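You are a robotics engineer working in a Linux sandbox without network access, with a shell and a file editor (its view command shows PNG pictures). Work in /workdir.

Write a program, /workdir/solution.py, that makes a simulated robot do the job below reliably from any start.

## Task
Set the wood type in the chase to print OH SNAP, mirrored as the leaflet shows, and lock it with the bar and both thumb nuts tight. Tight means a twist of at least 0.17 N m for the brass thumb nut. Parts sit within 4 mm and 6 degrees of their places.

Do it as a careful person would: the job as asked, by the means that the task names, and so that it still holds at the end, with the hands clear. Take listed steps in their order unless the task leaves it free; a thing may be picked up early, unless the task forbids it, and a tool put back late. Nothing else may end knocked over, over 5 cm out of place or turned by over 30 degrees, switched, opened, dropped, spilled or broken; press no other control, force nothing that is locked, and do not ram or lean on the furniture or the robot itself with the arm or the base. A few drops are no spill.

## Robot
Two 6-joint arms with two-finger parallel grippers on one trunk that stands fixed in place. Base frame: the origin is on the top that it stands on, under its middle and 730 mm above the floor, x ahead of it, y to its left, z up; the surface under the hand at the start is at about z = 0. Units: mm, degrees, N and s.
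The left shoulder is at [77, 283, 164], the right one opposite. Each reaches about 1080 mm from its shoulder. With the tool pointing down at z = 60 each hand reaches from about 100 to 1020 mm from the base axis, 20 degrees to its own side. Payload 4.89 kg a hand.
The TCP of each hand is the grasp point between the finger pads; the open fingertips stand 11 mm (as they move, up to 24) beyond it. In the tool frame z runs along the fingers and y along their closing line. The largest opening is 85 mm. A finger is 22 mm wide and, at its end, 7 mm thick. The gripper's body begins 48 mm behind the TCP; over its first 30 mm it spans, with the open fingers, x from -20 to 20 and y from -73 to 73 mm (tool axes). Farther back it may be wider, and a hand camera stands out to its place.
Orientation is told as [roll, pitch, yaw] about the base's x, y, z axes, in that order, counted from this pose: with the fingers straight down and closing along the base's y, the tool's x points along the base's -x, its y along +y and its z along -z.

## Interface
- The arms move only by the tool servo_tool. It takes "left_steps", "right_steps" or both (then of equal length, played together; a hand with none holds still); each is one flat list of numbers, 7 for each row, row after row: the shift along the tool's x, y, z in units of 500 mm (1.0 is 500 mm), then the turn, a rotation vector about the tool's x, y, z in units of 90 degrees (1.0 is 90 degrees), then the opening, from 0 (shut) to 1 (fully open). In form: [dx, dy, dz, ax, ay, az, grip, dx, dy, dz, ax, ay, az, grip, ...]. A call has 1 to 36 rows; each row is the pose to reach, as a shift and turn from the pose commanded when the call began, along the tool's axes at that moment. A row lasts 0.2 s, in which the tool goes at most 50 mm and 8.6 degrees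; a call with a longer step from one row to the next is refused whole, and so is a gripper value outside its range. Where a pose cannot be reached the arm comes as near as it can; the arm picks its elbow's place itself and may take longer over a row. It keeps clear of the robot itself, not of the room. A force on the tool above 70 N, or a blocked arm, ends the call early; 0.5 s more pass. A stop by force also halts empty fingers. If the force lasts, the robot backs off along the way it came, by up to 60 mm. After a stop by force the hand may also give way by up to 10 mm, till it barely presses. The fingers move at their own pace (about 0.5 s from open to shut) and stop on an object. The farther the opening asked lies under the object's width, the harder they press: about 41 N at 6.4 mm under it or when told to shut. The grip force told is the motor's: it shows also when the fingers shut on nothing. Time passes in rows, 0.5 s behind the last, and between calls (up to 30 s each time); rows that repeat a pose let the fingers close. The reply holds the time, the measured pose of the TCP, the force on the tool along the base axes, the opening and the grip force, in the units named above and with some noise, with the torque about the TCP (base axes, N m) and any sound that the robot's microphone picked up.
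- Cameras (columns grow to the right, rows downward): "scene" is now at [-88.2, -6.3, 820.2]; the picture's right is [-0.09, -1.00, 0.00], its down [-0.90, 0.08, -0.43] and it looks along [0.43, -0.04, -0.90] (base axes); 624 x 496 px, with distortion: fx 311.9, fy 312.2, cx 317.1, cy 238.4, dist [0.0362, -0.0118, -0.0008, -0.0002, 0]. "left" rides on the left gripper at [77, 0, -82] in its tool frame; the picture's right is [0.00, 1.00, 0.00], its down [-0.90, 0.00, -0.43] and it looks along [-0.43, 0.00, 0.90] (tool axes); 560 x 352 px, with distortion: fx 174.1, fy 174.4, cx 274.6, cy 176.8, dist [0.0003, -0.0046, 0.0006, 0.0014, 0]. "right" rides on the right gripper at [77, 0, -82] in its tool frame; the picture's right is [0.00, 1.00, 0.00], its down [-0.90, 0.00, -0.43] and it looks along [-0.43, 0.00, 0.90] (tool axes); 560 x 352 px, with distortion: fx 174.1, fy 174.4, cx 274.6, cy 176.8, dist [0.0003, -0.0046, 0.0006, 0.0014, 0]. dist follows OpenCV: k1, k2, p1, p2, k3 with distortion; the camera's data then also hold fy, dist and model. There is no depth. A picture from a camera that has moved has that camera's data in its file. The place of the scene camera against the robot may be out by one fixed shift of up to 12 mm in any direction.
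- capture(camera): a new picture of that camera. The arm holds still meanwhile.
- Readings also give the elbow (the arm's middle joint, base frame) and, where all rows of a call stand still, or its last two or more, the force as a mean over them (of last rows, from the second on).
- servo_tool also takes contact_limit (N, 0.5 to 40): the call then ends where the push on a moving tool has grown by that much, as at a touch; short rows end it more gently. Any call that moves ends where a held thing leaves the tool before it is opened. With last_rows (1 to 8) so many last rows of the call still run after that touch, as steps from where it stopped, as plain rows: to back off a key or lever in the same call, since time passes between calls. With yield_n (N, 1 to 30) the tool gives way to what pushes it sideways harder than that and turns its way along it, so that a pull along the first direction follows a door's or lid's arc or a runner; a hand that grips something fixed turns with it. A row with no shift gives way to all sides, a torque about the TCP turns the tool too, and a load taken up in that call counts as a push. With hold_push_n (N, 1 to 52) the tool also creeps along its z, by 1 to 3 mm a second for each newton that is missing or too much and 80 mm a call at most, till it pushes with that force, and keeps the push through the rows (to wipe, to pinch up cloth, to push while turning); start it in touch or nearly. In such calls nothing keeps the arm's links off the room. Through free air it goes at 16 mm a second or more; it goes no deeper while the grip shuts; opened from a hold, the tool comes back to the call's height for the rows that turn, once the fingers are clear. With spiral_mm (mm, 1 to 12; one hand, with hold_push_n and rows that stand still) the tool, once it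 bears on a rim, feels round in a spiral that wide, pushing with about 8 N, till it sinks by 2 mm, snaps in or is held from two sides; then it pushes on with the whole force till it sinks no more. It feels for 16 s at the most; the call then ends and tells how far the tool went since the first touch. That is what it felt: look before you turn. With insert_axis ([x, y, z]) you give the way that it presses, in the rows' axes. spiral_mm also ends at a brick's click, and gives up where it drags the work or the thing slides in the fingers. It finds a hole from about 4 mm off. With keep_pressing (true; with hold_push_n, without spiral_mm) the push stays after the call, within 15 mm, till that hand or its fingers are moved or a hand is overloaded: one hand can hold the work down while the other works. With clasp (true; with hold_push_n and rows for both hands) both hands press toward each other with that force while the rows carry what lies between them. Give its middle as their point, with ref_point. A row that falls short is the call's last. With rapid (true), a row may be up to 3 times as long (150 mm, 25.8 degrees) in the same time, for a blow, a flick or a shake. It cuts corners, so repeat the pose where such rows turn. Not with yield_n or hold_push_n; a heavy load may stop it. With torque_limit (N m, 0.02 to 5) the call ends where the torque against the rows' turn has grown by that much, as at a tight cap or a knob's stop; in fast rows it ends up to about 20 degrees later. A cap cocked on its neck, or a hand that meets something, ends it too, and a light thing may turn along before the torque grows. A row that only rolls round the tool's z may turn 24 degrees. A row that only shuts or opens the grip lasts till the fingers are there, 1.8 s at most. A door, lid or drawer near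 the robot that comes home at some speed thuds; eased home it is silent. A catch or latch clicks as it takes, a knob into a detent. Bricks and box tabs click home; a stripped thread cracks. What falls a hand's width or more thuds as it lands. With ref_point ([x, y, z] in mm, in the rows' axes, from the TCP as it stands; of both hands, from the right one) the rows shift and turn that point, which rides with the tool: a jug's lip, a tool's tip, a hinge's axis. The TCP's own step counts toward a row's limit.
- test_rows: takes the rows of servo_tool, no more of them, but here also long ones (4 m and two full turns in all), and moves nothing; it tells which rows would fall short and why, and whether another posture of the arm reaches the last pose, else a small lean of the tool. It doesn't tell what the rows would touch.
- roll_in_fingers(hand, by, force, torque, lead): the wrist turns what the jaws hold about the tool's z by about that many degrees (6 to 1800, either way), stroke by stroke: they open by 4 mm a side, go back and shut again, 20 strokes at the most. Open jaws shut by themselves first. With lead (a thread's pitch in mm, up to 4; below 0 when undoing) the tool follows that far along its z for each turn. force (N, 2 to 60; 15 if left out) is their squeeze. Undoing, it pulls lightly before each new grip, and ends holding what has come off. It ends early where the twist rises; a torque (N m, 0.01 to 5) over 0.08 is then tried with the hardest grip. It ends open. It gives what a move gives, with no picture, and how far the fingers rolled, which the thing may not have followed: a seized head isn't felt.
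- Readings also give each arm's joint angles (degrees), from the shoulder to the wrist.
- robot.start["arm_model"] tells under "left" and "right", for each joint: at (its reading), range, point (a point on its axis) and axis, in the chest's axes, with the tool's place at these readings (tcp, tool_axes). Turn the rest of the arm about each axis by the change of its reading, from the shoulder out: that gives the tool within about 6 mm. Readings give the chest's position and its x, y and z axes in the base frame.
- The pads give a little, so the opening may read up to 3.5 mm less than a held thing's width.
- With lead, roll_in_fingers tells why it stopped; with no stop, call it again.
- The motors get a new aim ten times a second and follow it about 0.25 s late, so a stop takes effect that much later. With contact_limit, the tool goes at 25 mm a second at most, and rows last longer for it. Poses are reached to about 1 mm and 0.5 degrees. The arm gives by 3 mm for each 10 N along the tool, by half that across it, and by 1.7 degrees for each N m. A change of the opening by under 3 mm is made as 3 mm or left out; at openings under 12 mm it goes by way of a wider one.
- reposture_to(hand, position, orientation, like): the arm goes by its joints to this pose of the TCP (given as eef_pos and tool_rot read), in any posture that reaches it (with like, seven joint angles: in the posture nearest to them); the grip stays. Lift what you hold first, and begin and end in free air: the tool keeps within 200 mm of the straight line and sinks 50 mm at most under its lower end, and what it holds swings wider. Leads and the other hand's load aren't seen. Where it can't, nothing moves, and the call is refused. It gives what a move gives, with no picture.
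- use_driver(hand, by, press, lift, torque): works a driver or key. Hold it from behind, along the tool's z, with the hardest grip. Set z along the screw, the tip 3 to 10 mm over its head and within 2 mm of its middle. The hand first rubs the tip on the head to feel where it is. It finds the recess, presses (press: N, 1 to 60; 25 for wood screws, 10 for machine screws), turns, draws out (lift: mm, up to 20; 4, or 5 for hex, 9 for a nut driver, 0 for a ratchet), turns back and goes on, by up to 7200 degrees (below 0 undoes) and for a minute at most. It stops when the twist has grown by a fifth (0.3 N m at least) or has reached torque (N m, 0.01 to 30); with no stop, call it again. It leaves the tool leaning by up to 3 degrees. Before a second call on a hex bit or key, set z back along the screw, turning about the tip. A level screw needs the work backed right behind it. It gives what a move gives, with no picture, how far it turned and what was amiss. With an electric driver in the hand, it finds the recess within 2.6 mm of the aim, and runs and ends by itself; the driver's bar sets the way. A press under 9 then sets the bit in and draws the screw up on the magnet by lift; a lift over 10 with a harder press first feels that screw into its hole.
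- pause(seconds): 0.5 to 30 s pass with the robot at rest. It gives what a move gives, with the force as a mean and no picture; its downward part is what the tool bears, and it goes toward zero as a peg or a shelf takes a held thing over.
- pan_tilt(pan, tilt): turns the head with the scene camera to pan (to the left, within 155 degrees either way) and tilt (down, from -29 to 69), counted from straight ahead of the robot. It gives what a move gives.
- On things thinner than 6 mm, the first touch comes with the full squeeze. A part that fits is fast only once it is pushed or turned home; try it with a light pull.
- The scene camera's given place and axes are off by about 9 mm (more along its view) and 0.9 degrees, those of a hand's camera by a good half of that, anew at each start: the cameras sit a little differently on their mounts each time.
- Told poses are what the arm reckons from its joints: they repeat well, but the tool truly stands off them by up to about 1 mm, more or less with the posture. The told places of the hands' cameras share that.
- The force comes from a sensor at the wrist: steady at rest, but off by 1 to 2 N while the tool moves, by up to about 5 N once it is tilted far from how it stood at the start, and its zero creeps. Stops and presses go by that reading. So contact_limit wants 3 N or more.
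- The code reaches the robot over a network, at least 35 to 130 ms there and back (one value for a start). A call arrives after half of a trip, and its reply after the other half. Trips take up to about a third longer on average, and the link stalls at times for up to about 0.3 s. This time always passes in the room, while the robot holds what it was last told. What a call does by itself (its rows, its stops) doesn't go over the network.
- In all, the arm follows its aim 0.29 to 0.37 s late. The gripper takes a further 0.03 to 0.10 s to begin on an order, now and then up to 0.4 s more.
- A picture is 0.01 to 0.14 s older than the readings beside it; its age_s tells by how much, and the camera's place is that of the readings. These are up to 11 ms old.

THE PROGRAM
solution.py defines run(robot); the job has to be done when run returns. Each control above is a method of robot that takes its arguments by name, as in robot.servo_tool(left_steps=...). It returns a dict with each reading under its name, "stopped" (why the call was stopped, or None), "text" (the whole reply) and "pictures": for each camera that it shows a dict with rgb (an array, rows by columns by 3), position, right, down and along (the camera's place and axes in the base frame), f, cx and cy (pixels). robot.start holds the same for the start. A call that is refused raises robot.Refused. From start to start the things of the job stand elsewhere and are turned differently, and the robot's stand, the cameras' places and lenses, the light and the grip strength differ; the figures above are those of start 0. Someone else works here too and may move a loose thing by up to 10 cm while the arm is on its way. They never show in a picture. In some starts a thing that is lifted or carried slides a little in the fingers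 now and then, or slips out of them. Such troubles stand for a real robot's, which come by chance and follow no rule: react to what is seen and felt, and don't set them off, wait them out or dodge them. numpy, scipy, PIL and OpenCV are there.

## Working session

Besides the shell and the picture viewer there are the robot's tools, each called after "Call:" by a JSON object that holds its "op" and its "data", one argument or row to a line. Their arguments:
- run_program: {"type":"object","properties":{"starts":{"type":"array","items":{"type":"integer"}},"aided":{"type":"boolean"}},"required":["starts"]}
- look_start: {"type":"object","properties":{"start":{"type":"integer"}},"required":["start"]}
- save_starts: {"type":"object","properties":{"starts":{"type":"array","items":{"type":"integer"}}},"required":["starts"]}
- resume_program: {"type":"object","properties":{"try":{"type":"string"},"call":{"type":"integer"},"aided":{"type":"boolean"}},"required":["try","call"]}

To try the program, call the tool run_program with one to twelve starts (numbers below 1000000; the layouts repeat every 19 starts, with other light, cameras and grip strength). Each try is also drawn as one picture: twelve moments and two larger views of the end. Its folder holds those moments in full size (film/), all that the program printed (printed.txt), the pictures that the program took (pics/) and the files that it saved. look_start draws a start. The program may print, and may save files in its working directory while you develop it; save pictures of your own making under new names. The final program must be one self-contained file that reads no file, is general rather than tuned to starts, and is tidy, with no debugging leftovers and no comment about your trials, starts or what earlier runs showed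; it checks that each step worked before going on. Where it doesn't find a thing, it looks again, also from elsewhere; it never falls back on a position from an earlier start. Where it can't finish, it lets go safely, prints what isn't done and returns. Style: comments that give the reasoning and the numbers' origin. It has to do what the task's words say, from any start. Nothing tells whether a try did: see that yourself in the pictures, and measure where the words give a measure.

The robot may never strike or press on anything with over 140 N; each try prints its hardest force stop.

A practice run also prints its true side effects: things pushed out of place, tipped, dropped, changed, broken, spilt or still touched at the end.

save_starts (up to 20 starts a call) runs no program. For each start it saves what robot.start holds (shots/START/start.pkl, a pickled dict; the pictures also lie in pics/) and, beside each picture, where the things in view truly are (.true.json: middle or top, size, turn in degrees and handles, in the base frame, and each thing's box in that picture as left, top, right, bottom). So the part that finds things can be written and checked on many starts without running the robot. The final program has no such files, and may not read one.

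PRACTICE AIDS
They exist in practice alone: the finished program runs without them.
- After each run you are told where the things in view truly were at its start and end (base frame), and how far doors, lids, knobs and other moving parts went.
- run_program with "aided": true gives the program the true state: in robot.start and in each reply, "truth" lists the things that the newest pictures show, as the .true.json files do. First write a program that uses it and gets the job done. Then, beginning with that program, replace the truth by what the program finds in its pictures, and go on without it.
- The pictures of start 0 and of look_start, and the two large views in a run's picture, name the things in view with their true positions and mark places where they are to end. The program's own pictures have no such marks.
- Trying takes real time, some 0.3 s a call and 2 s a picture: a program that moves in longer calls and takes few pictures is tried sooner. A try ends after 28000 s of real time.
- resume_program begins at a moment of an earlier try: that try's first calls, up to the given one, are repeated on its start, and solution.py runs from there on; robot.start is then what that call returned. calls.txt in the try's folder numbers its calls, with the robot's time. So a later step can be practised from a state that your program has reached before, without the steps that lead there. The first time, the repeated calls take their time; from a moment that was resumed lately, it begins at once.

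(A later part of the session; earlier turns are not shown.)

```bash
cd /workdir && cat src/h_job.py | head -420
```

```text
# ------------------------------------------------------------------- the work

HOVER = 42                                 # the hand waits this far back from a grip
STEEPEST = 57                              # greatest lean of the tool
# How far past a part's middle the fingertips reach when it is set.  On a block they
# stay 13 mm over its foot, just clear of rails and spacer; on the bar they hold the
# upper half, because the type behind it stops them while the bar is high on the studs.
PAST = {'spacer': 3.5, 'bar': 0.0, 'nut': 2.5, **dict.fromkeys(TYPE, -1.5)}
# The 22 mm fingers keep to the free side of a block, off its neighbour.
ASIDE_OF = {**dict.fromkeys(TYPE, -1.5), 'snowflake': 0, '!': -5}
TIGHT = 0.17                               # N m, as the task asks
PITCH, THREAD = 1.0, 5.8                   # M6; a nut's thread takes hold this far over its seat


def twins(thing):
    """The poses of a thing that cannot be told apart."""
    turns = range(0, 360, 30) if thing.name == 'nut' else (0, 180) if thing.name in HALF_TURN_ALIKE else (0,)
    return [thing.pose @ pose(turn=turn * Z) for turn in turns]


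def grip_pose(shape, closing, approach, along, past):
    """The tool's pose in a part's axes."""
    width = 2 * shape.half @ np.abs(closing)
    return frame(np.cross(closing, approach), closing, approach, along * X + approach * (past - fingertip(width)))


def width_in(shape, grip):
    return 2 * shape.half @ np.abs(grip[:3, 1])


def setting_grips(shape):
    """(cost, grip) for the grips from above in which a part can go into the chase."""
    offsets = (0, -12, 12) if shape.half[0] > 30 else (0,)
    return [(abs(x), grip_pose(shape, s * Y, -Z, x + ASIDE_OF.get(shape.name, 0), PAST[shape.name]))
            for s in (1, -1) for x in offsets]


def all_grips(shape):
    """(cost, grip) across any pair of faces, from any side, deep or shallow."""
    long = shape.half[0] > 30
    for closing in (Y, -Y, Z, -Z, X, -X)[:6 if shape.name in TYPE else 4]:
        on_letter = shape.name in TYPE and closing[2] != 0
        for turn in range(0, 360, 15):
            approach = pose(turn=turn * closing)[:3, :3] @ (-Y if closing[2] else -Z)
            top = np.abs(approach) @ np.minimum(shape.half, 12 if shape.name == 'nut' else 17)
            for past, x in itertools.product((3.5, 0, -4), (0, -20, 20, -40, 40) if long else (0,)):
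                if top + past > 4.5 and not (long and abs(approach[0]) > 0.6):
                    yield 40 * on_letter + 2 * (3.5 - past) + abs(x) / 2, grip_pose(shape, closing, approach, x, past)


def release(T):
    """How far the jaws open to let go: only a little if one of them lies under the thing."""
    return 4 if abs(T[2, 1]) > 0.5 else 9


def ways_to_rest(shape):
    """(cost, turn) for setting a part aside: upright if the grip allows.  A strip that stands on
    its side cannot be turned flat in one grip; let go 38 degrees short of flat, it falls flat."""
    if shape.name in TYPE:
        return [(0, 0 * X), (80, 90 * X), (80, -90 * X), (80, 90 * Y), (80, -90 * Y), (160, 180 * X)]
    return [(cost, (flat + s * turn) * X) for cost, turn in ((0, 0), (40, 38), (80, 90))
            for flat in (0, 180) for s in (1, -1)]


class Job(Cell):
    """Picks the parts and sets them."""

    audited = True                         # False while what is set may have been disturbed

    def opening_for(self, hand, thing, T, width):
        """The widest of a few openings with which the hand can come in to a pose, or None."""
        way = np.array([T @ pose(-back * Z) for back in (0, 10, 25, HOVER)])
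        boxes = self.boxes(but=thing)
        if room_gaps(hand.side, way[:1], hand_points(round(width)), boxes)[0] > 1:
            for spare, room in ((18, 5), (12, 1.5), (8, 1.5)):
                points = hand_points(round(width + spare))
                sides = room_gaps(hand.side, way, points + [0, 0, 1.5 - room], boxes).min()
                if sides > room - 0.5 and room_gaps(hand.side, way, points, boxes).min() > 1:
                    return width + spare
        return None

    def in_reach(self, hand, poses):
        """Which of some grip poses, with their waiting poses, a hand can reach."""
        free = self.parkings(hand, np.vstack([poses, poses @ pose(-HOVER * Z)]))[1]
        return (free[:, :len(poses)] & free[:, len(poses):]).any(0)

    def pick_choices(self, thing, grips):
        """Go through (cost, pose of the thing, grip, ...) cheapest first, with each hand that can take it."""
        poses = np.array([grip[1] @ grip[2] for grip in grips]).reshape(-1, 4, 4)
        ranked = []
        for hand in self.hands if len(poses) else ():
            far = -SIDES[hand.side] * (thing.at[1] - self.chase.at[1]) / 20 + 3 * (hand.heading is not None)
            turned = np.abs(np.nan_to_num(posture(hand.side, poses)[0][:, 5])) / 30
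            ranked += [(grips[k][0] + far + turned[k], k, hand) for k in np.nonzero(self.in_reach(hand, poses))[0]]
        for _, k, hand in sorted(ranked, key=lambda choice: choice[0]):
            opening = self.opening_for(hand, thing, poses[k], width_in(thing.shape, grips[k][2]))
            if opening:
                yield (hand, opening, *grips[k][1:])

    def rests(self, thing, turn):
        """Poses in which a thing, turned as asked, stands free on the board and is easy to take again."""
        boxes = self.boxes(but=thing)[2:]
        spots = apply(self.board.pose, grid(range(-340, 341, 20), range(-90, 111, 20), [12]))
        cramped = sum(np.maximum(0, 380 - norm(spots - [BASE[0], s * BASE[1], 0])) for s in (1, -1)) / 4
        spots = spots[np.argsort(norm(spots - thing.at) / 30 + cramped - box_gaps(spots, boxes))[:30:3]]
        rests = np.array([pose(spot, yaw * Z) @ pose(turn=turn) for spot in spots for yaw in range(0, 360, 30)])
        rests[:, 2, 3] = BOARD_TOP + thing.shape.depth(rests)
        rests = rests[box_gaps(apply(rests, thing.shape.edges[:, :3]), boxes).min(1) > 20]
        down = -pose(turn=turn)[2, :3]
        if thing.name in TYPE and abs(down[2]) < 0.5 and len(rests):
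            # From its side it is stood up in a grip that slants at its letter.
            grips = [rests @ grip_pose(thing.shape, s * np.cross(down, Z), unit(down - Z), 0, 0) for s in (1, -1)]
            rests = rests[np.any([self.in_reach(hand, T) & (room_gaps(hand.side, T, hand_points(50), boxes) > 15)
                                  for hand in self.hands for T in grips], 0)]
        return rests

    def aside_poses(self, hand, thing, grip, rests):
        """Tool poses in which a thing so gripped comes to one of these rests."""
        boxes, width = self.boxes(but=thing), round(width_in(thing.shape, grip))
        rests = rests[self.in_reach(hand, rests @ grip)]
        wrist = np.abs(posture(hand.side, rests @ grip)[0][:, 5])
        for T in rests[np.argsort(wrist > 75, kind='stable')] @ grip:
            way = np.array([T, shifted(T, 20 * Z), T @ pose(-HOVER * Z)])
            hands = hand_points(width), hand_points(width + release(T))
            if min(room_gaps(hand.side, way, points, boxes[:2]).min() for points in hands) < -1:
                return                     # the hand would meet the board, here as anywhere
            if room_gaps(hand.side, way, hands[1], boxes[2:]).min() > 10:
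                yield T

    def fetch(self, thing, place):
        """Pick a thing up in a grip with which it can go straight to its place.  Returns the hand, or None."""
        goal = self.chase.pose @ place
        grips = [(cost, T, grip) for T in twins(thing) for cost, grip in setting_grips(thing.shape)
                 if thing.sure and angle(T[:3, 2], Z) < 45]
        for hand, opening, T, grip in itertools.islice(self.pick_choices(thing, grips), 6):
            if self.in_reach(hand, (goal @ grip)[None])[0] and self.pick(hand, thing, T, grip, opening):
                return hand
        return None

    def bring_out(self, thing):
        """Take a thing in whatever grip there is, and put it where it is easier to take."""
        grips = []
        for T, (cost, grip) in itertools.product(twins(thing)[:6 if thing.name == 'nut' else 1], all_grips(thing.shape)):
            if angle((T @ grip)[:3, 2], -Z) < STEEPEST and abs((T @ grip)[2, 1]) < 0.6:
                for rest_cost, turn in ways_to_rest(thing.shape):
                    leans = angle(np.array([T[:3], pose(turn=turn)[:3]]) @ grip[:, 2], -Z)
                    if leans[1] < STEEPEST:
                        grips.append((cost + rest_cost + (leans ** 2).sum() / 150, T, grip, turn))
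        tries, rests = 0, functools.cache(lambda *turn: self.rests(thing, turn))
        for hand, opening, T, grip, turn in itertools.islice(self.pick_choices(thing, grips), 150):
            if next(self.aside_poses(hand, thing, grip, rests(*turn)), None) is not None:
                log('aside', thing.name, hand.side, turn, 'lean', angle((T @ grip)[:3, 2], -Z), 'grip', grip[:3, 1], grip[:3, 2], grip[:3, 3], 'opening', opening)  # dbg
                if self.pick(hand, thing, T, grip, opening):
                    return self.set_aside(hand, turn)
                tries += 1
                if tries == 8:
                    break
        thing.doubt()
        raise Setback('no grip on the %s was found' % thing.name)

    def pick(self, hand, thing, T, grip, opening):
        """Take a last look from just above, grip and lift.  False if the hand cannot get there."""
        if not (self.go(hand, T @ grip @ pose(-HOVER * Z), [T @ grip])
                and hand.can_play(blend(hand.side, hand.aim, [T @ grip], 10))):
            return False
        hand.grip(opening)
        views = [self.look(hand)]
        thing.pose = T
        nudge(thing, views, grid(range(-8, 9, 2), range(-8, 9, 2), [0]), np.outer((-6, -3, 0, 3, 6), Z))
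        share = fit(thing, views, (3, 3, 0.5, 0.7, 0.7, 3), (3, 2, 1.5, 1.5), self.boxes(but=thing)[3:])
        thing.score = edge_score(thing, views)  # dbg
        thing.share, thing.match, thing.lead = share, letter_match(thing, views), 0  # dbg
        report('hover ' + hand.side, thing)  # dbg
        was_read = thing.sure
        thing.doubt()                      # till it is safely in the hand
        if share < 0.3 or edge_score(thing, views) < 5 or (was_read and letter_match(thing, views) < 0.5):
            thing.pose = T
            raise Setback('the %s is not where it was' % thing.name)
        goal, width = thing.pose @ grip, width_in(thing.shape, grip)
        hand.move(goal @ pose(-22 * Z)) or hand.move(goal, step=2.5, contact_limit=6)
        if norm(hand.aim[:3, 3] - goal[:3, 3]) > 2.5:
            raise Setback('the fingers met something beside the %s' % thing.name)
        hand.grip(width - 10)
        log('gripped', hand.gap, width, hand.force)  # dbg
        # The pads give up to 3.5 mm; an unread block may be of another width than thought.
        if not -4.5 < hand.gap - width < 1.5 + 4 * (not was_read):
            hand.grip(opening)
            raise Setback('the %s was not gripped' % thing.name)
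        self.loose.remove(thing)
        # The jaws have centred it and turned it square to them.
        grasp = inv(hand.told) @ thing.pose
        squaring = np.degrees(np.cross(grasp[:3, :3] @ grip[:3, 1], Y))
        hand.held, hand.grasp = thing, pose(grasp[:3, 3] * [1, 0, 1], squaring) @ shifted(grasp, -grasp[:3, 3])
        if hand.move(hand.aim @ pose(-HOVER * Z), step=5, contact_limit=12):
            hand.move(goal, step=2.5, contact_limit=6)
            self.let_go(hand)
            raise Setback('the %s did not come up' % thing.name)
        return True

    def sight(self, hand):
        """Measure how the part sits in the fingers, where it may have slid or swung."""
        thing, axes = hand.held, hand.told[:3, :3]
        if not hand.holds():
            raise Setback('the %s slipped out' % thing.name)
        views = [self.look(hand, 0)]
        thing.pose = hand.told @ hand.grasp
        slid = Thing(thing.shape, thing.pose)
        nudge(slid, views, grid(range(-9, 10), [0], range(-2, 7, 2)) @ axes.T, np.outer(range(-24, 25, 3), axes[:, 1]))
        shares = [fit(guess, views, (2, 0.3, 1.2, 0.2, 2.5, 0.2), (3, 2, 1.5, 1.5, 1.5), axes=axes) for guess in (thing, slid)]
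        if shares[1] > shares[0] + 0.1:    # the type below can pass for its edges, so the case must be clear
            thing.pose = slid.pose
        share = np.array(shares)  # dbg
        was = hand.grasp  # dbg
        hand.grasp = inv(hand.told) @ thing.pose
        log('in hand', thing.name, 'share', share, 'shift', hand.grasp[:3, 3] - was[:3, 3], 'turn', turn_of(hand.grasp @ inv(was)), 'grip', inv(hand.grasp)[:3, 3])  # dbg
        return views

    def draw_back(self, hand):
        """Back off along the fingers, then open them wide to clear the camera's view."""
        hand.move(hand.aim @ pose(-HOVER * Z), step=8)
        for opening in (FULL_GAP, 60):
            if room_gaps(hand.side, hand.aim[None], hand_points(opening), self.boxes())[0] > 5:
                return hand.grip(opening)

    def let_go(self, hand):
        """Open and draw back; the thing is listed as loose till it is checked."""
        thing, width = hand.held, max(hand.held_width(), hand.gap - 9)
        thing.pose, hand.held = hand.told @ hand.grasp, None
        self.loose.append(thing)
        hand.grip(width + release(hand.aim))
        self.draw_back(hand)

    def set_aside(self, hand, turn=None):
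        """Put the held thing down on a free spot of the board."""
        thing = hand.held
        self.sight(hand)
        grip = inv(hand.grasp)
        for rest in [turn] * (turn is not None) + [rest for _, rest in ways_to_rest(thing.shape)]:
            if angle(pose(turn=rest)[:3, :3] @ grip[:3, 2], -Z) < STEEPEST + 8:
                for T in itertools.islice(self.aside_poses(hand, thing, grip, self.rests(thing, rest)), 4):
                    if self.go(hand, shifted(T, 35 * Z), [T]):
                        hand.move(shifted(T, 8 * Z), step=5, contact_limit=8) or hand.feel(shifted(T, -1 * Z))
                        log('put aside', rest, hand.told[:3, 3], hand.force)  # dbg
                        return self.let_go(hand)
        raise Trouble('there is no room to put the %s down' % thing.name)

    def play_in_line(self, thing, place):
        """Shifts from a block's place at which to lower it, with room to spare, and at which to leave
        it, up against its right neighbour and the spacer.  The last of a line goes in the middle."""
        (x, y), left, right = place[:2, 3], -POCKET, POCKET
        for other in self.fixed:
            u, v, _ = apply(inv(self.chase.pose), other.at[None])[0]
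            if other.name in TYPE and abs(v - y) < 10:
                left = max(left, u + other.shape.half[0]) if u < x else left
                right = min(right, u - other.shape.half[0]) if u > x else right
        middle, snug = (left + right) / 2 - x, right - thing.shape.half[0] - x
        return (np.array([max(middle, snug - 2.2), -1.2 * (y < 0), 0]),
                np.array([max(middle, min(0, snug - 0.2)), 0.3 * (y < 0), 0]))

    def seat(self, hand, place):
        """Lower the held part into its place; where it meets something, look again and shift a little."""
        thing = hand.held
        name, foot = thing.name, place[2, 3] - thing.shape.half[2]
        rise = (RAIL if name == 'spacer' else 2 * FACE) + 4 - foot      # clears all that is round it
        spare, home = self.play_in_line(thing, place) if name in TYPE else (0 * Z, 0 * Z)

        def tool(shift):
            return self.chase.pose @ shifted(place, shift) @ inv(hand.grasp)

        def height():
            return (inv(self.chase.pose) @ hand.aim @ hand.grasp)[2, 3] - place[2, 3]

        if not self.go(hand, tool(spare + (rise + 12) * Z), [tool(spare)]):
            raise Setback('there is no way to the chase with the %s' % name)
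        for shift in ((0, 0), (0, 0), (-0.8, 0), (0.8, 0), (0, -0.8), (0, 0.8)):
            # A part that has slid in the fingers may hang lower than is thought, so look from higher first.
            if height() > rise + 6:
                self.sight(hand)
            if angle(tool(spare)[:3, 2], -Z) > 10:
                break
            hand.move(tool(spare + rise * Z))
            self.follow_chase(self.sight(hand), [thing])
            way = spare + [*shift, 0]
            tip = inv(self.chase.pose) @ tool(way) @ [0, 0, fingertip(hand.gap), 1]
            # How low to go, and how high a touch still shows it to be in: the bar stops where the
            # fingers would meet the type and slides the rest; the nut rests where its thread starts.
            low = {'bar': 2 * FACE + 0.7 - tip[2], 'nut': THREAD - 1.5, 'spacer': -1}.get(name, 1.2)
            high = {'bar': low + 1.5, 'nut': THREAD + 2}.get(name, 5)
            hand.move(tool(way + (rise - 1.5) * Z))
            met = hand.feel(tool(way + low * Z))
            log('down', name, shift, 'met', met, 'height', height(), 'low', low, hand.force, 'spare', spare, 'home', home)  # dbg
            if height() < high:
                if name in TYPE:
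                    hand.move(tool(home + (way - spare) * (home == spare) + (height() + 0.5 * met) * Z), step=1)
                    hand.feel(shifted(hand.aim, -(height() + 1.2) * Z))
                if name == 'nut':
                    self.screw(hand, height)
                return self.let_go(hand)
            hand.move(shifted(hand.aim, (rise - height()) * Z))
        raise Setback('the %s did not go in' % name)

    def twist(self, hand):
        """The twist that the nut stands, felt degree by degree up to a little over what is asked."""
        hand.grip(hand.held_width() - 10)
        start, rest = hand.aim, hand.torque[2]
        for turn in range(1, 7):
            hand.play([start @ pose(turn=turn * Z)] * 3)
            twist = hand.torque[2] - rest
            if twist > TIGHT + 0.04:       # the sensor's noise is about 0.01 N m
                break
        hand.grip(hand.held_width() + 9)
        log('twist', turn, twist)  # dbg
        return twist

    def screw(self, hand, height):
        """Run the nut down the stud and tighten it; one that binds or spins is backed off again."""
        start = height()
        for _ in range(6):                 # one call turns for a minute, about three turns
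            turns = np.clip(height() + 1.5, 0.5, 4) / PITCH
            if hand.roll(360 * turns, force=15, torque=1.45 * TIGHT, lead=PITCH):
                if height() > THREAD - 2:
                    break
                if self.twist(hand) > TIGHT + 0.04:
                    return
            elif height() < -1.8:
                break
        for _ in range(4):
            if hand.roll(-360 * np.clip(start + 1 - height(), 0.5, 4) / PITCH, force=40, lead=-PITCH) or height() > start:
                break
        if hand.holds():
            hand.grip(hand.held_width() - 10)
        raise Setback('the nut did not run down its stud')

    def sits(self, thing, place, views):
        """Whether the views show a thing in its place, with a margin on the 4 mm and 6 degrees allowed."""
        goal = self.chase.pose @ place
        seen = Thing(thing.shape, goal)
        share = fit(seen, views, (2, 2, 2, 1.2, 1.2, 3), (4, 3, 2, 1.5, 1.5),
                    [other.box() for other in self.fixed if other is not thing])
        off = inv(goal) @ seen.pose
        log('CHECK', thing.name, share, edge_score(seen, views), off[:3, 3], turn_of(off), letter_match(seen, views))  # dbg
        if share > 0.45 and norm(off[:3, 3]) < 3 and norm(turn_of(off)) < 4.5 and not letter_match(seen, views) < 0.6:
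            thing.pose = seen.pose
            return True
        return False

    def check(self, thing, place, views):
        """Count a loose thing as set if it sits in its place in these views, or else in two more."""
        for _ in range(2):
            if views:
                self.follow_chase(views, [thing])
                if self.sits(thing, place, views):
                    self.loose.remove(thing)
                    thing.sure, thing.place = True, place
                    self.fixed.append(thing)
                    return True
            views = self.views_of((self.chase.pose @ place)[:3, 3], 2)
        return False

    def audit(self):
        """Look over all that is set; what has been knocked out of its place counts as loose again."""
        views = self.views_of(self.chase.at, 2)
        self.follow_chase(views)
        names = [thing.name for thing in self.fixed]
        # The spacer is hidden among the type, and bar and nuts cannot stir once a nut is tight.
        held_fast = {'spacer'} if len(names) > 1 else set()
        held_fast |= {'bar', 'nut'} if 'nut' in names else set()
        for thing in [thing for thing in self.fixed if thing.name not in held_fast]:
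            if not (self.sits(thing, thing.place, views) or self.sits(thing, thing.place, self.views_of(thing.at, 2))):
                self.fixed.remove(thing)
                self.loose.append(thing)
                self.inspect(thing)
        self.audited = True

    def recover(self):
        """Free the hands after a setback."""
        for hand in self.hands:
            if hand.held:
                hand.grip(hand.opening)    # gives empty fingers time to shut
                if hand.holds():
                    hand.move(shifted(hand.aim, max(0, 105 - hand.aim[2, 3]) * Z), step=5, contact_limit=12)
                    self.set_aside(hand)
                else:                      # look for it first right under where it was lost
                    thing = hand.held
                    self.let_go(hand)
                    self.audited &= not self.chase.covers(thing.at, 30 + thing.shape.half[0])
                    thing.pose[2, 3] = BOARD_TOP + thing.shape.half[2]
                    self.find_dropped(thing)
            elif hand.heading is None and room_gaps(hand.side, hand.aim[None], hand.points(), self.boxes())[0] < 8:
                self.draw_back(hand)

    def advance(self, name, place):
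        """Do the next thing that brings a part nearer to its place."""
        thing = self.locate(name)
        strays = [other for other in [thing] + self.loose
                  if self.chase.covers(other.at, 0) and (other.sure or other.score > 30)]
        if strays:                         # what lies in the chase but not in its place has to come out first
            self.audited = False
            if strays[0] is not thing or name == 'nut' or not self.check(thing, place, []):
                self.bring_out(max(strays, key=lambda stray: stray.at[2]))
        elif not self.audited:
            self.audit()
        else:
            hand = self.fetch(thing, place)
            if hand is None:
                return self.bring_out(thing)
            self.seat(hand, place)
            if not self.check(thing, place, [self.look(hand)]):
                raise Setback('the %s does not sit in its place' % name)
            # All the type is proofed once more before it is locked, and again at the end.
            self.audited = name != '!' and bool(self.left_to_do())

    def left_to_do(self):
        return [(name, place) for name, place in STEPS if not any(thing.place is place for thing in self.fixed)]

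    def work(self):
        self.wake()
        self.survey(first=True)
        attempts = collections.Counter()
        while self.left_to_do() or not self.audited:
```

```bash
cd /workdir && sed -n 420,450p src/h_job.py; cat src/d_vision.py src/e_parts.py
```

```text
        while self.left_to_do() or not self.audited:
            name, place = (self.left_to_do() or STEPS[-1:])[0]
            attempts[id(place)] += 1
            if attempts[id(place)] > 20:
                raise Trouble('the %s could not be set' % name)
            try:
                self.recover()
                mark('step ' + name, self)  # dbg
                self.advance(name, place) if self.left_to_do() else self.audit()
            except (Setback, self.robot.Refused) as setback:
                print('Trying again:', setback)
                self.surveyed = False
                log('SETBACK', setback)  # dbg

    def rest(self):
        """Put down whatever is still held and take both hands away."""
        for tidy in (self.recover, self.recover, *[functools.partial(self.park, hand) for hand in 2 * self.hands]):
            with contextlib.suppress(Setback, Trouble, self.robot.Refused):
                tidy()


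def run(robot):
    job = Job(robot)
    try:
        job.work()
    except (Trouble, Setback, robot.Refused) as trouble:
        print('Stopped, because %s. Not done: %s.' % (trouble, ', '.join(name for name, _ in job.left_to_do())))
    job.rest()
# ---------------------------------------------------------------------- vision

def sample(image, uv, how=cv2.INTER_LINEAR):
    """Image values at a 2-D array of pixel positions."""
    uv = uv.astype(np.float32)
    return cv2.remap(image, uv[..., 0], uv[..., 1], how, borderMode=cv2.BORDER_REPLICATE)


def blur(image, sigma):
    return cv2.GaussianBlur(image, (0, 0), sigma)


class View:
    """One picture, the camera's pose, and which pixels the robot itself hides."""

    def __init__(self, picture, hand=None, links=(), margin=4):
        self.rgb, self.hand, self.links = np.asarray(picture['rgb']), hand, links
        self.logs = np.log(blur(self.rgb.astype(np.float32), 0.5) + 4)
        self.focal = np.array([picture['f'], picture.get('fy', picture['f'])])
        self.centre = np.array([picture['cx'], picture['cy']])
        self.dist = picture.get('dist', np.zeros(5))
        self.size = np.array(self.rgb.shape[1::-1])
        # A hand camera's pose is reckoned from the TCP, so that what is seen
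        # and what is commanded share one frame.
        self.tool, self.gap = (hand.told, hand.gap) if hand else (None, None)
        self.fixed = frame(picture['right'], picture['down'], picture['along'], picture['position'])
        self.mask(margin)

    @property
    def pose(self):
        return self.tool @ CAMERA @ self.hand.mount if self.hand else self.fixed

    @property
    def eye(self):
        return self.pose[:3, 3]

    def project(self, points):
        """Pixels of points (..., 3); points behind or far beside the lens land far outside."""
        T = self.pose
        q = (points - T[:3, 3]) @ T[:3, :3]
        xy = q[..., :2] / np.maximum(q[..., 2:], 1e-3)
        xy = xy * np.minimum(1, 2.4 / np.maximum(norm(xy), 1e-9))[..., None]
        x, y = xy[..., 0], xy[..., 1]
        r2 = x * x + y * y
        k1, k2, p1, p2, k3 = self.dist
        gain = 1 + r2 * (k1 + r2 * (k2 + r2 * k3))
        uv = np.stack([x * gain + 2 * p1 * x * y + p2 * (r2 + 2 * x * x),
                       y * gain + p1 * (r2 + 2 * y * y) + 2 * p2 * x * y], -1)
        return uv * self.focal + self.centre

    def mask(self, margin):
        """Mark the robot's own hand (grown by margin pixels), links and mast."""
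        hidden = np.zeros(self.size[::-1], np.uint8)

        def cover(points):
            cv2.fillConvexPoly(hidden, cv2.convexHull(self.project(points).astype(np.int32)), 1)

        if self.hand:
            for piece in hand_hulls(self.gap)[:-2]:
                cover(apply(self.tool, piece))
            hidden[:] = cv2.dilate(hidden, np.ones((2 * margin + 1,) * 2, np.uint8))
        ball = unit(grid(*[(-1, -0.4, 0.4, 1)] * 3))
        for (a, b), radius in self.links:
            for t in np.linspace(0, 1, int(norm(b - a) / 30) + 2):
                middle = a + t * (b - a)
                if (middle - self.eye) @ self.pose[:3, 2] > 0.5 * radius:
                    cover(middle + ball * (radius + 12))
        self.hidden = hidden > 0

    def shows(self, uv):
        inside = ((uv > 4) & (uv < self.size - 5)).all(-1)
        u, v = np.moveaxis(np.clip(uv, 0, self.size - 1).astype(int), -1, 0)
        return inside & ~self.hidden[v, u]

    def tints(self, uv):
        """log(red / green) and log(green / blue), which shadows hardly change."""
        return -np.diff(sample(self.logs, uv), axis=-1)

    def woodiness(self, uv):
        """High on type wood, low on a letter, which is darker or, where it glints, greyer."""
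        return sample(self.logs, uv) @ np.float32([1, 1, -1])


RIDGE, FOOT, MARK = range(3)
# What makes each material stand out: type wood and brass are yellower than table
# and board, the spacer is redder, and steel is neither warm nor blue.
YELLOW, RED, GREY = (lambda t: t[..., 1]), (lambda t: t[..., 0]), (lambda t: -np.abs(t.sum(-1) + 0.03))


class Shape:
    """A rigid thing as short pieces of edge, each between two faces.  A RIDGE is seen
    if either face is, a FOOT only if both are, and a MARK (the outline of a letter
    or hole) if the first is.  size is a ridge's rounding or a letter's relief."""

    def __init__(self, name, size, tint=YELLOW):
        self.name, self.half, self.tint = name, np.array(size) / 2, tint
        self.edges = np.zeros((0, 12))     # place, two normals, kind, size, length
        self.letter = None                 # of a block: a picture of its face
        self.solids = []                   # (low, high) boxes that hide edges behind them

    def line(self, a, b, first, second, kind=RIDGE, size=0.0, spacing=3.0):
        a, b = np.array(a, float), np.array(b, float)
        n = max(1, round(norm(b - a) / spacing))
        places = a + np.outer((np.arange(n) + 0.7) / (n + 0.4), b - a)
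        rest = [*first, *second, kind, size, norm(b - a) / n]
        self.edges = np.vstack([self.edges, np.hstack([places, np.tile(rest, (n, 1))])])

    def box(self, low, high, **options):
        ends, axes = np.array([low, high], float), np.eye(3)
        for k, (i, j) in enumerate([(1, 2), (0, 2), (0, 1)]):
            for s, t in itertools.product((0, 1), repeat=2):
                a = ends[0].copy()
                a[i], a[j] = ends[s, i], ends[t, j]
                self.line(a, a + axes[k] * (ends[1] - ends[0]),
                          axes[i] * (2 * s - 1), axes[j] * (2 * t - 1), **options)

    def outline(self, points, z, face=1, **options):
        """A closed outline in a face that looks up (1) or down (-1); the solid is to its left."""
        for a, b in zip(points, np.roll(points, -1, 0)):
            self.line([*a, z], [*b, z], face * Z, unit(np.cross([*(b - a), 0], Z)), **options)

    def ring(self, x, radius, z, n, **options):
        """A circle in the top or bottom face, as n tangents."""
        t = np.arange(n) * 2 * np.pi / n
        points = radius / np.cos(np.pi / n) * np.column_stack([np.cos(t), np.sin(t)]) + [x, 0]
        self.outline(points, z, np.sign(z), spacing=np.inf, **options)

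    def depth(self, poses):
        """How far the shape reaches below its middle."""
        return -apply(poses, self.edges[:, :3])[..., 2].min(-1) + poses[..., 2, 3]

    def seen_from(self, eyes):
        """For eyes (..., 3) in the shape's axes: where each piece appears, the way out
        across it, its apparent length (0 if unseen), and whether it is on the contour."""
        place, first, second = self.edges[:, 0:3], self.edges[:, 3:6], self.edges[:, 6:9]
        kind, size = self.edges[:, 9:11].T
        ridge, mark = kind == RIDGE, kind == MARK
        ray = unit(eyes[..., None, :] - place)
        a, b = (ray * first).sum(-1), (ray * second).sum(-1)
        across = np.cross(np.cross(first, second), ray)
        length = norm(across) * self.edges[:, 11]
        across = unit(across)
        across *= np.sign((across * (second + ridge[:, None] * first)).sum(-1))[..., None]
        seen = np.where(ridge, np.maximum(a, b) > 0.1, (a > 0.2) & (mark | (b > 0)))
        contour = ridge & (np.minimum(a, b) < 0.1)
        rounded = np.where(contour[..., None], across, unit(first + second)) - first - second
        # A letter's wall is as dark as its face, so where the wall shows, its foot is the outline.
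        inset = np.where(ridge[:, None], rounded, -first * (b > 0)[..., None])
        return place + size[:, None] * inset, across, length * seen, contour


class Thing:
    """A shape at a pose; sure once the pictures leave no doubt what it is."""

    def __init__(self, shape, T):
        self.shape, self.name, self.pose = shape, shape.name, T
        self.sure, self.inspected, self.score = False, False, 0.0
        self.place = None                  # where it belongs in the chase, once it is set

    def doubt(self):
        self.sure = self.inspected = False

    @property
    def at(self):
        return self.pose[:3, 3]

    def upright_type(self):
        return self.shape.letter is not None and self.pose[2, 2] > 0.7

    def box(self):
        return self.pose, self.shape.half

    def covers(self, cells, margin):
        """Which cells lie under the thing, or within margin of it."""
        return box_gaps(cells * [1, 1, 0] + self.at * Z, [self.box()]) < margin


def behind(points, eye, low, high):
    """Which points a box (a little shrunk, so as to spare its own edges) hides from the eye."""
    way = eye - points + 1e-9
    a, b = (low + 0.5 - points) / way, (high - 0.5 - points) / way
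    enter, leave = np.minimum(a, b).max(-1), np.maximum(a, b).min(-1)
    return (enter < leave) & (leave > 0) & (enter < 1)


def visible_edges(thing, view, others=()):
    """The thing's edge pieces in the picture: place and way across in space,
    pixel, normal, pixels per mm across."""
    eye = apply(inv(thing.pose), view.eye[None])[0]
    place, across, length, _ = thing.shape.seen_from(eye)
    seen = length > 0
    for low, high in thing.shape.solids:
        seen &= ~behind(place, eye, low, high)
    along = np.cross(thing.shape.edges[:, 3:6], thing.shape.edges[:, 6:9]) @ thing.pose[:3, :3].T
    place, across = apply(thing.pose, place), across @ thing.pose[:3, :3].T
    for T, half in others:
        local = apply(inv(T), np.vstack([place, view.eye]))
        seen &= ~behind(local[:-1], local[-1], -half - 2, half + 2)
    uv, ahead, aside = view.project(np.stack([place, place + 0.1 * along, place + 0.1 * across]))
    normal = unit((ahead - uv) @ [[0, 1], [-1, 0]])
    scale = ((aside - uv) * normal).sum(-1) * 10
    normal *= np.sign(scale)[:, None]
    seen &= view.shows(uv) & (np.abs(scale) > 0.1)
    return [a[seen] for a in (place, across, uv, normal, np.abs(scale))]


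def nearest_edges(image, uv, normal, reach):
    """Offset along each normal to the strongest colour step close by, and its strength."""
    t = np.arange(-reach - 1, reach + 1.1, 0.5)
    line = uv[:, None] + normal[:, None] * t[:, None]
    beside = (normal @ [[0, 1], [-1, 0]])[:, None]
    profile = sum(sample(image, line + k * beside, cv2.INTER_CUBIC).astype(float) for k in (-1, 0, 1)) / 3
    step = norm(profile[:, 2:] - profile[:, :-2]) / (profile.mean((1, 2))[:, None] + 30)
    t = t[1:-1]
    best = np.clip((step * np.exp(-0.5 * (t / reach) ** 2)).argmax(1), 1, len(t) - 2)
    before, peak, after = (step[np.arange(len(uv)), best + k] for k in (-1, 0, 1))
    fine = np.clip(0.5 * (before - after) / np.minimum(before - 2 * peak + after, -1e-9), -1, 1)
    return t[best] + 0.5 * fine, np.where(peak >= np.maximum(before, after), peak, 0)


def fit(thing, views, spread, reaches=(4, 3, 2, 1.5, 1.5), others=(), mount=None, axes=None):
    """Move a thing (and, if given, the camera mount of a hand) till its edges lie on
    those in the pictures.  spread says how far it may be from where it stands, as
    three shifts and three turns along axes (the base's by default).
    Returns the share of its edges that were found within 0.8 pixel."""
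    axes = np.eye(3) if axes is None else axes
    prior = np.r_[spread, [6, 6, 6, 1, 1, 1] if mount else [1e-6] * 6] ** -2.0
    moved, share = np.zeros(12), 0.0
    for reach in reaches:
        rows, offsets, strengths = [], [], []
        for view in views:
            place, across, uv, normal, scale = visible_edges(thing, view, others)
            if len(uv):
                offset, strength = nearest_edges(view.rgb, uv, normal, reach)
                lens = view.pose[:3, :3]
                rows.append(scale[:, None] * np.hstack([
                    across @ axes, np.radians(np.cross(place - thing.at, across)) @ axes,
                    -across @ lens, -np.radians(np.cross(place - view.eye, across)) @ lens]))
                offsets.append(offset)
                strengths.append(strength)
        if not rows:
            return 0.0
        J, offset, strength = np.vstack(rows), np.concatenate(offsets), np.concatenate(strengths)
        trust = np.clip((strength - 0.03) / 0.1, 0, 1)     # grain alone makes steps of about 0.03
        step = np.zeros(12)
        for width in (reach / 2, reach / 3, reach / 4, reach / 4):
            weight = trust / (1 + ((offset - J @ step) / width) ** 2)
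            step = np.linalg.solve((J.T * weight) @ J + np.diag(prior), (J.T * weight) @ offset - prior * moved)
        moved += step
        thing.pose = pose(thing.at + axes @ step[:3], axes @ step[3:6]) @ shifted(thing.pose, -thing.at)
        if mount:
            mount.mount = mount.mount @ pose(step[6:9], step[9:])
        share = np.mean((trust > 0.2) & (np.abs(offset - J @ step) < 0.8))
    return share


# ------------------------------------------------------------------- the parts
# Sizes are measured from close pictures.  A part's axes are those of the chase
# when it is set: x to the robot's right, y away from the robot, z up.

BOARD_TOP, PLATE_TOP, RAIL = 11.0, 21.0, 12.0
BOARD_HALF = np.array([390, 155])
POCKET = 59.0                              # half the width between the side rails
PIN, PIN_TOP = (40.1, 6.0), 9.0
STUD, STUD_TOP = (86.2, -49.1), 21.3
SHOULDER, FACE = 9.5, 11.5                 # top of a block's body and of its letter


def arc(x, y, rx, ry, start, end):
    t = np.radians(np.linspace(start, end, 25))
    return np.column_stack([x + rx * np.cos(t), y + ry * np.sin(t)])


def upright(x):
    return [(x, -14.4), (x, 14.4)]


def level(left, right, y):
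    return [(left, y), (right, y)]


def snow_strokes():
    twig = np.array([[(0, 0), (12.6, 0)], [(7, 0), (11, 3.6)], [(7, 0), (11, -3.6)]]) @ [1, 1j]
    return [np.column_stack([s.real, s.imag]) for k in range(6) for s in twig * np.exp(1j * np.pi * k / 3)]


# Each block's width, its pen width and its mirrored letter as strokes.  Strokes of
# two points end square, longer ones round.  E and T are spare type, known only
# so that they are not mistaken for other letters.
TYPE = {
    'gingerbread man': (30, 5.2, [[(-10.2, 2.5), (0, 2.5), (10.2, 2.5)], arc(0, 9.9, 2.1, 2.1, 0, 360),
                                  arc(0, 0.5, 2.4, 4, 0, 360), [(-6.3, -11.7), (-2, -4), (2, -4), (6.3, -11.7)],
                                  level(-3, 3, 0)]),
    'O': (26, 5.2, [arc(0, 0, 8.4, 11.8, 0, 360)]),
    'H': (25, 5.2, [upright(-7.9), upright(7.9), level(-8, 8, 0)]),
    'snowflake': (32, 2.4, snow_strokes()),
    'S': (23, 5.2, [np.vstack([arc(0, 5.9, 6.9, 5.9, 160, -90), arc(0, -5.9, 6.9, 5.9, 90, 340)])]),
    'N': (26, 5.2, [upright(-8.4), upright(8.4), [(-8.2, -12), (8.2, 12)]]),
    'A': (27, 5.2, [[(-9.2, -12), (0, 12), (9.2, -12)], level(-6, 6, -5.4)]),
    'P': (24, 5.2, [upright(7.4), np.vstack([(7, 11.8), arc(-0.6, 5.3, 6.6, 6.5, 90, 270), (7, -1.2)])]),
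    '!': (14, 5.2, [[(0, -5), (0, 14.4)], [(0, -11.7)] * 3]),
    'E': (22, 5.2, [upright(6.4), level(-9, 9, 11.8), level(-5.7, 9, 0), level(-9, 9, -11.8)]),
    'T': (22, 5.2, [upright(0), level(-9, 9, 11.8)])}
HALF_TURN_ALIKE = ('O', 'H', 'snowflake', 'S', 'N', 'spacer', 'bar', 'nut')


def letter_picture(pen, strokes):
    """A letter drawn at 10 pixels per mm, with its middle at pixel 200."""
    picture = np.zeros((401, 401), np.uint8)
    for stroke in strokes:
        points = np.array(stroke, float) * 10 + 200
            side = unit(b - a) @ [[0, 1], [-1, 0]] * pen * 5
            cv2.fillConvexPoly(picture, np.rint([a + side, b + side, b - side, a - side]).astype(np.int32), 1)
        for point in np.rint(points).astype(int).tolist() * (len(points) > 2):
            cv2.circle(picture, point, round(pen * 5), 1, -1)
    return picture


def make_block(name):
    width, pen, strokes = TYPE[name]
    block = Shape(name, (width, 34, 2 * FACE))
    block.box((-width / 2, -17, -FACE), (width / 2, 17, SHOULDER))
    block.letter = letter_picture(pen, strokes)
    for contour in cv2.findContours(block.letter, cv2.RETR_LIST, cv2.CHAIN_APPROX_NONE)[0]:
        points = (cv2.approxPolyDP(contour, 3, True)[::-1, 0] - 200) / 10
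        block.outline(points, FACE, kind=MARK, size=FACE - SHOULDER)
    return block


def make_strip(name, size, hole_at, hole, tint):
    strip = Shape(name, size, tint)
    strip.box(-strip.half, strip.half, spacing=4)
    for x, face in itertools.product((-hole_at, hole_at), (-1, 1)):
        strip.ring(x, hole / 2, face * strip.half[2], 8, kind=MARK)
    return strip


def make_nut():
    nut = Shape('nut', (24, 24, 10))
    for face in (-1, 1):
        nut.ring(0, 11.8, 5 * face, 20)
        nut.ring(0, 3.2, 5 * face, 8, kind=MARK)
    return nut


def make_chase():
    chase = Shape('chase', (220, 140, 20), GREY)
    inner, outer, front, back, rear = POCKET, 71, -37.2, 50.8, 62.6
    chase.solids += [np.array(box, float) for box in (
        ((-outer, back, 0), (outer, rear, RAIL)), ((inner, front, 0), (outer, rear, RAIL)),
        ((-outer, front, 0), (-inner, rear, RAIL)))]
    chase.outline(np.array([(-110, -70), (110, -70), (110, 70), (-110, 70.0)]), 0, size=0.8, spacing=6)
    rails = np.array([(inner, front), (outer, front), (outer, rear), (-outer, rear),
                      (-outer, front), (-inner, front), (-inner, back), (inner, back)], float)
    chase.outline(rails, RAIL, size=0.8, spacing=5)
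    chase.outline(rails, 0, kind=FOOT, spacing=5)
    return chase


CHASE, BOARD = make_chase(), Shape('board', (*(2 * BOARD_HALF), 0))
SHAPES = {name: make_block(name) for name in TYPE}
SHAPES.update(spacer=make_strip('spacer', (115, 18, 12), PIN[0], 6.5, RED),
              bar=make_strip('bar', (200, 22, 12), STUD[0], 6.8, GREY), nut=make_nut())
SMALL = [SHAPES[name] for name in (*TYPE, 'nut')]


def row(names, y, gap=0.4):
    """Places for a line of type, set from the right rail leftward as the leaflet shows.
    The last block goes in the middle of what room is left."""
    places, edge = [], POCKET
    for name in names:
        half = SHAPES[name].half[0]
        x = (edge - POCKET) / 2 if name == names[-1] else edge - gap - half
        places.append((name, pose((x, y, FACE))))
        edge = x - half
    return places


# The leaflet's steps in their order, with each part's place in the chase.  The
# first line stands midway between spacer and back rail, the second against the spacer.
STEPS = [('spacer', pose((0, PIN[1], 6))),
         *row(('gingerbread man', 'O', 'H', 'snowflake'), 32.9),
         *row(('S', 'N', 'A', 'P', '!'), PIN[1] - 26),
         ('bar', pose((0, STUD[1], 6))),
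         ('nut', pose((STUD[0], STUD[1], 17))), ('nut', pose((-STUD[0], STUD[1], 17)))]
```

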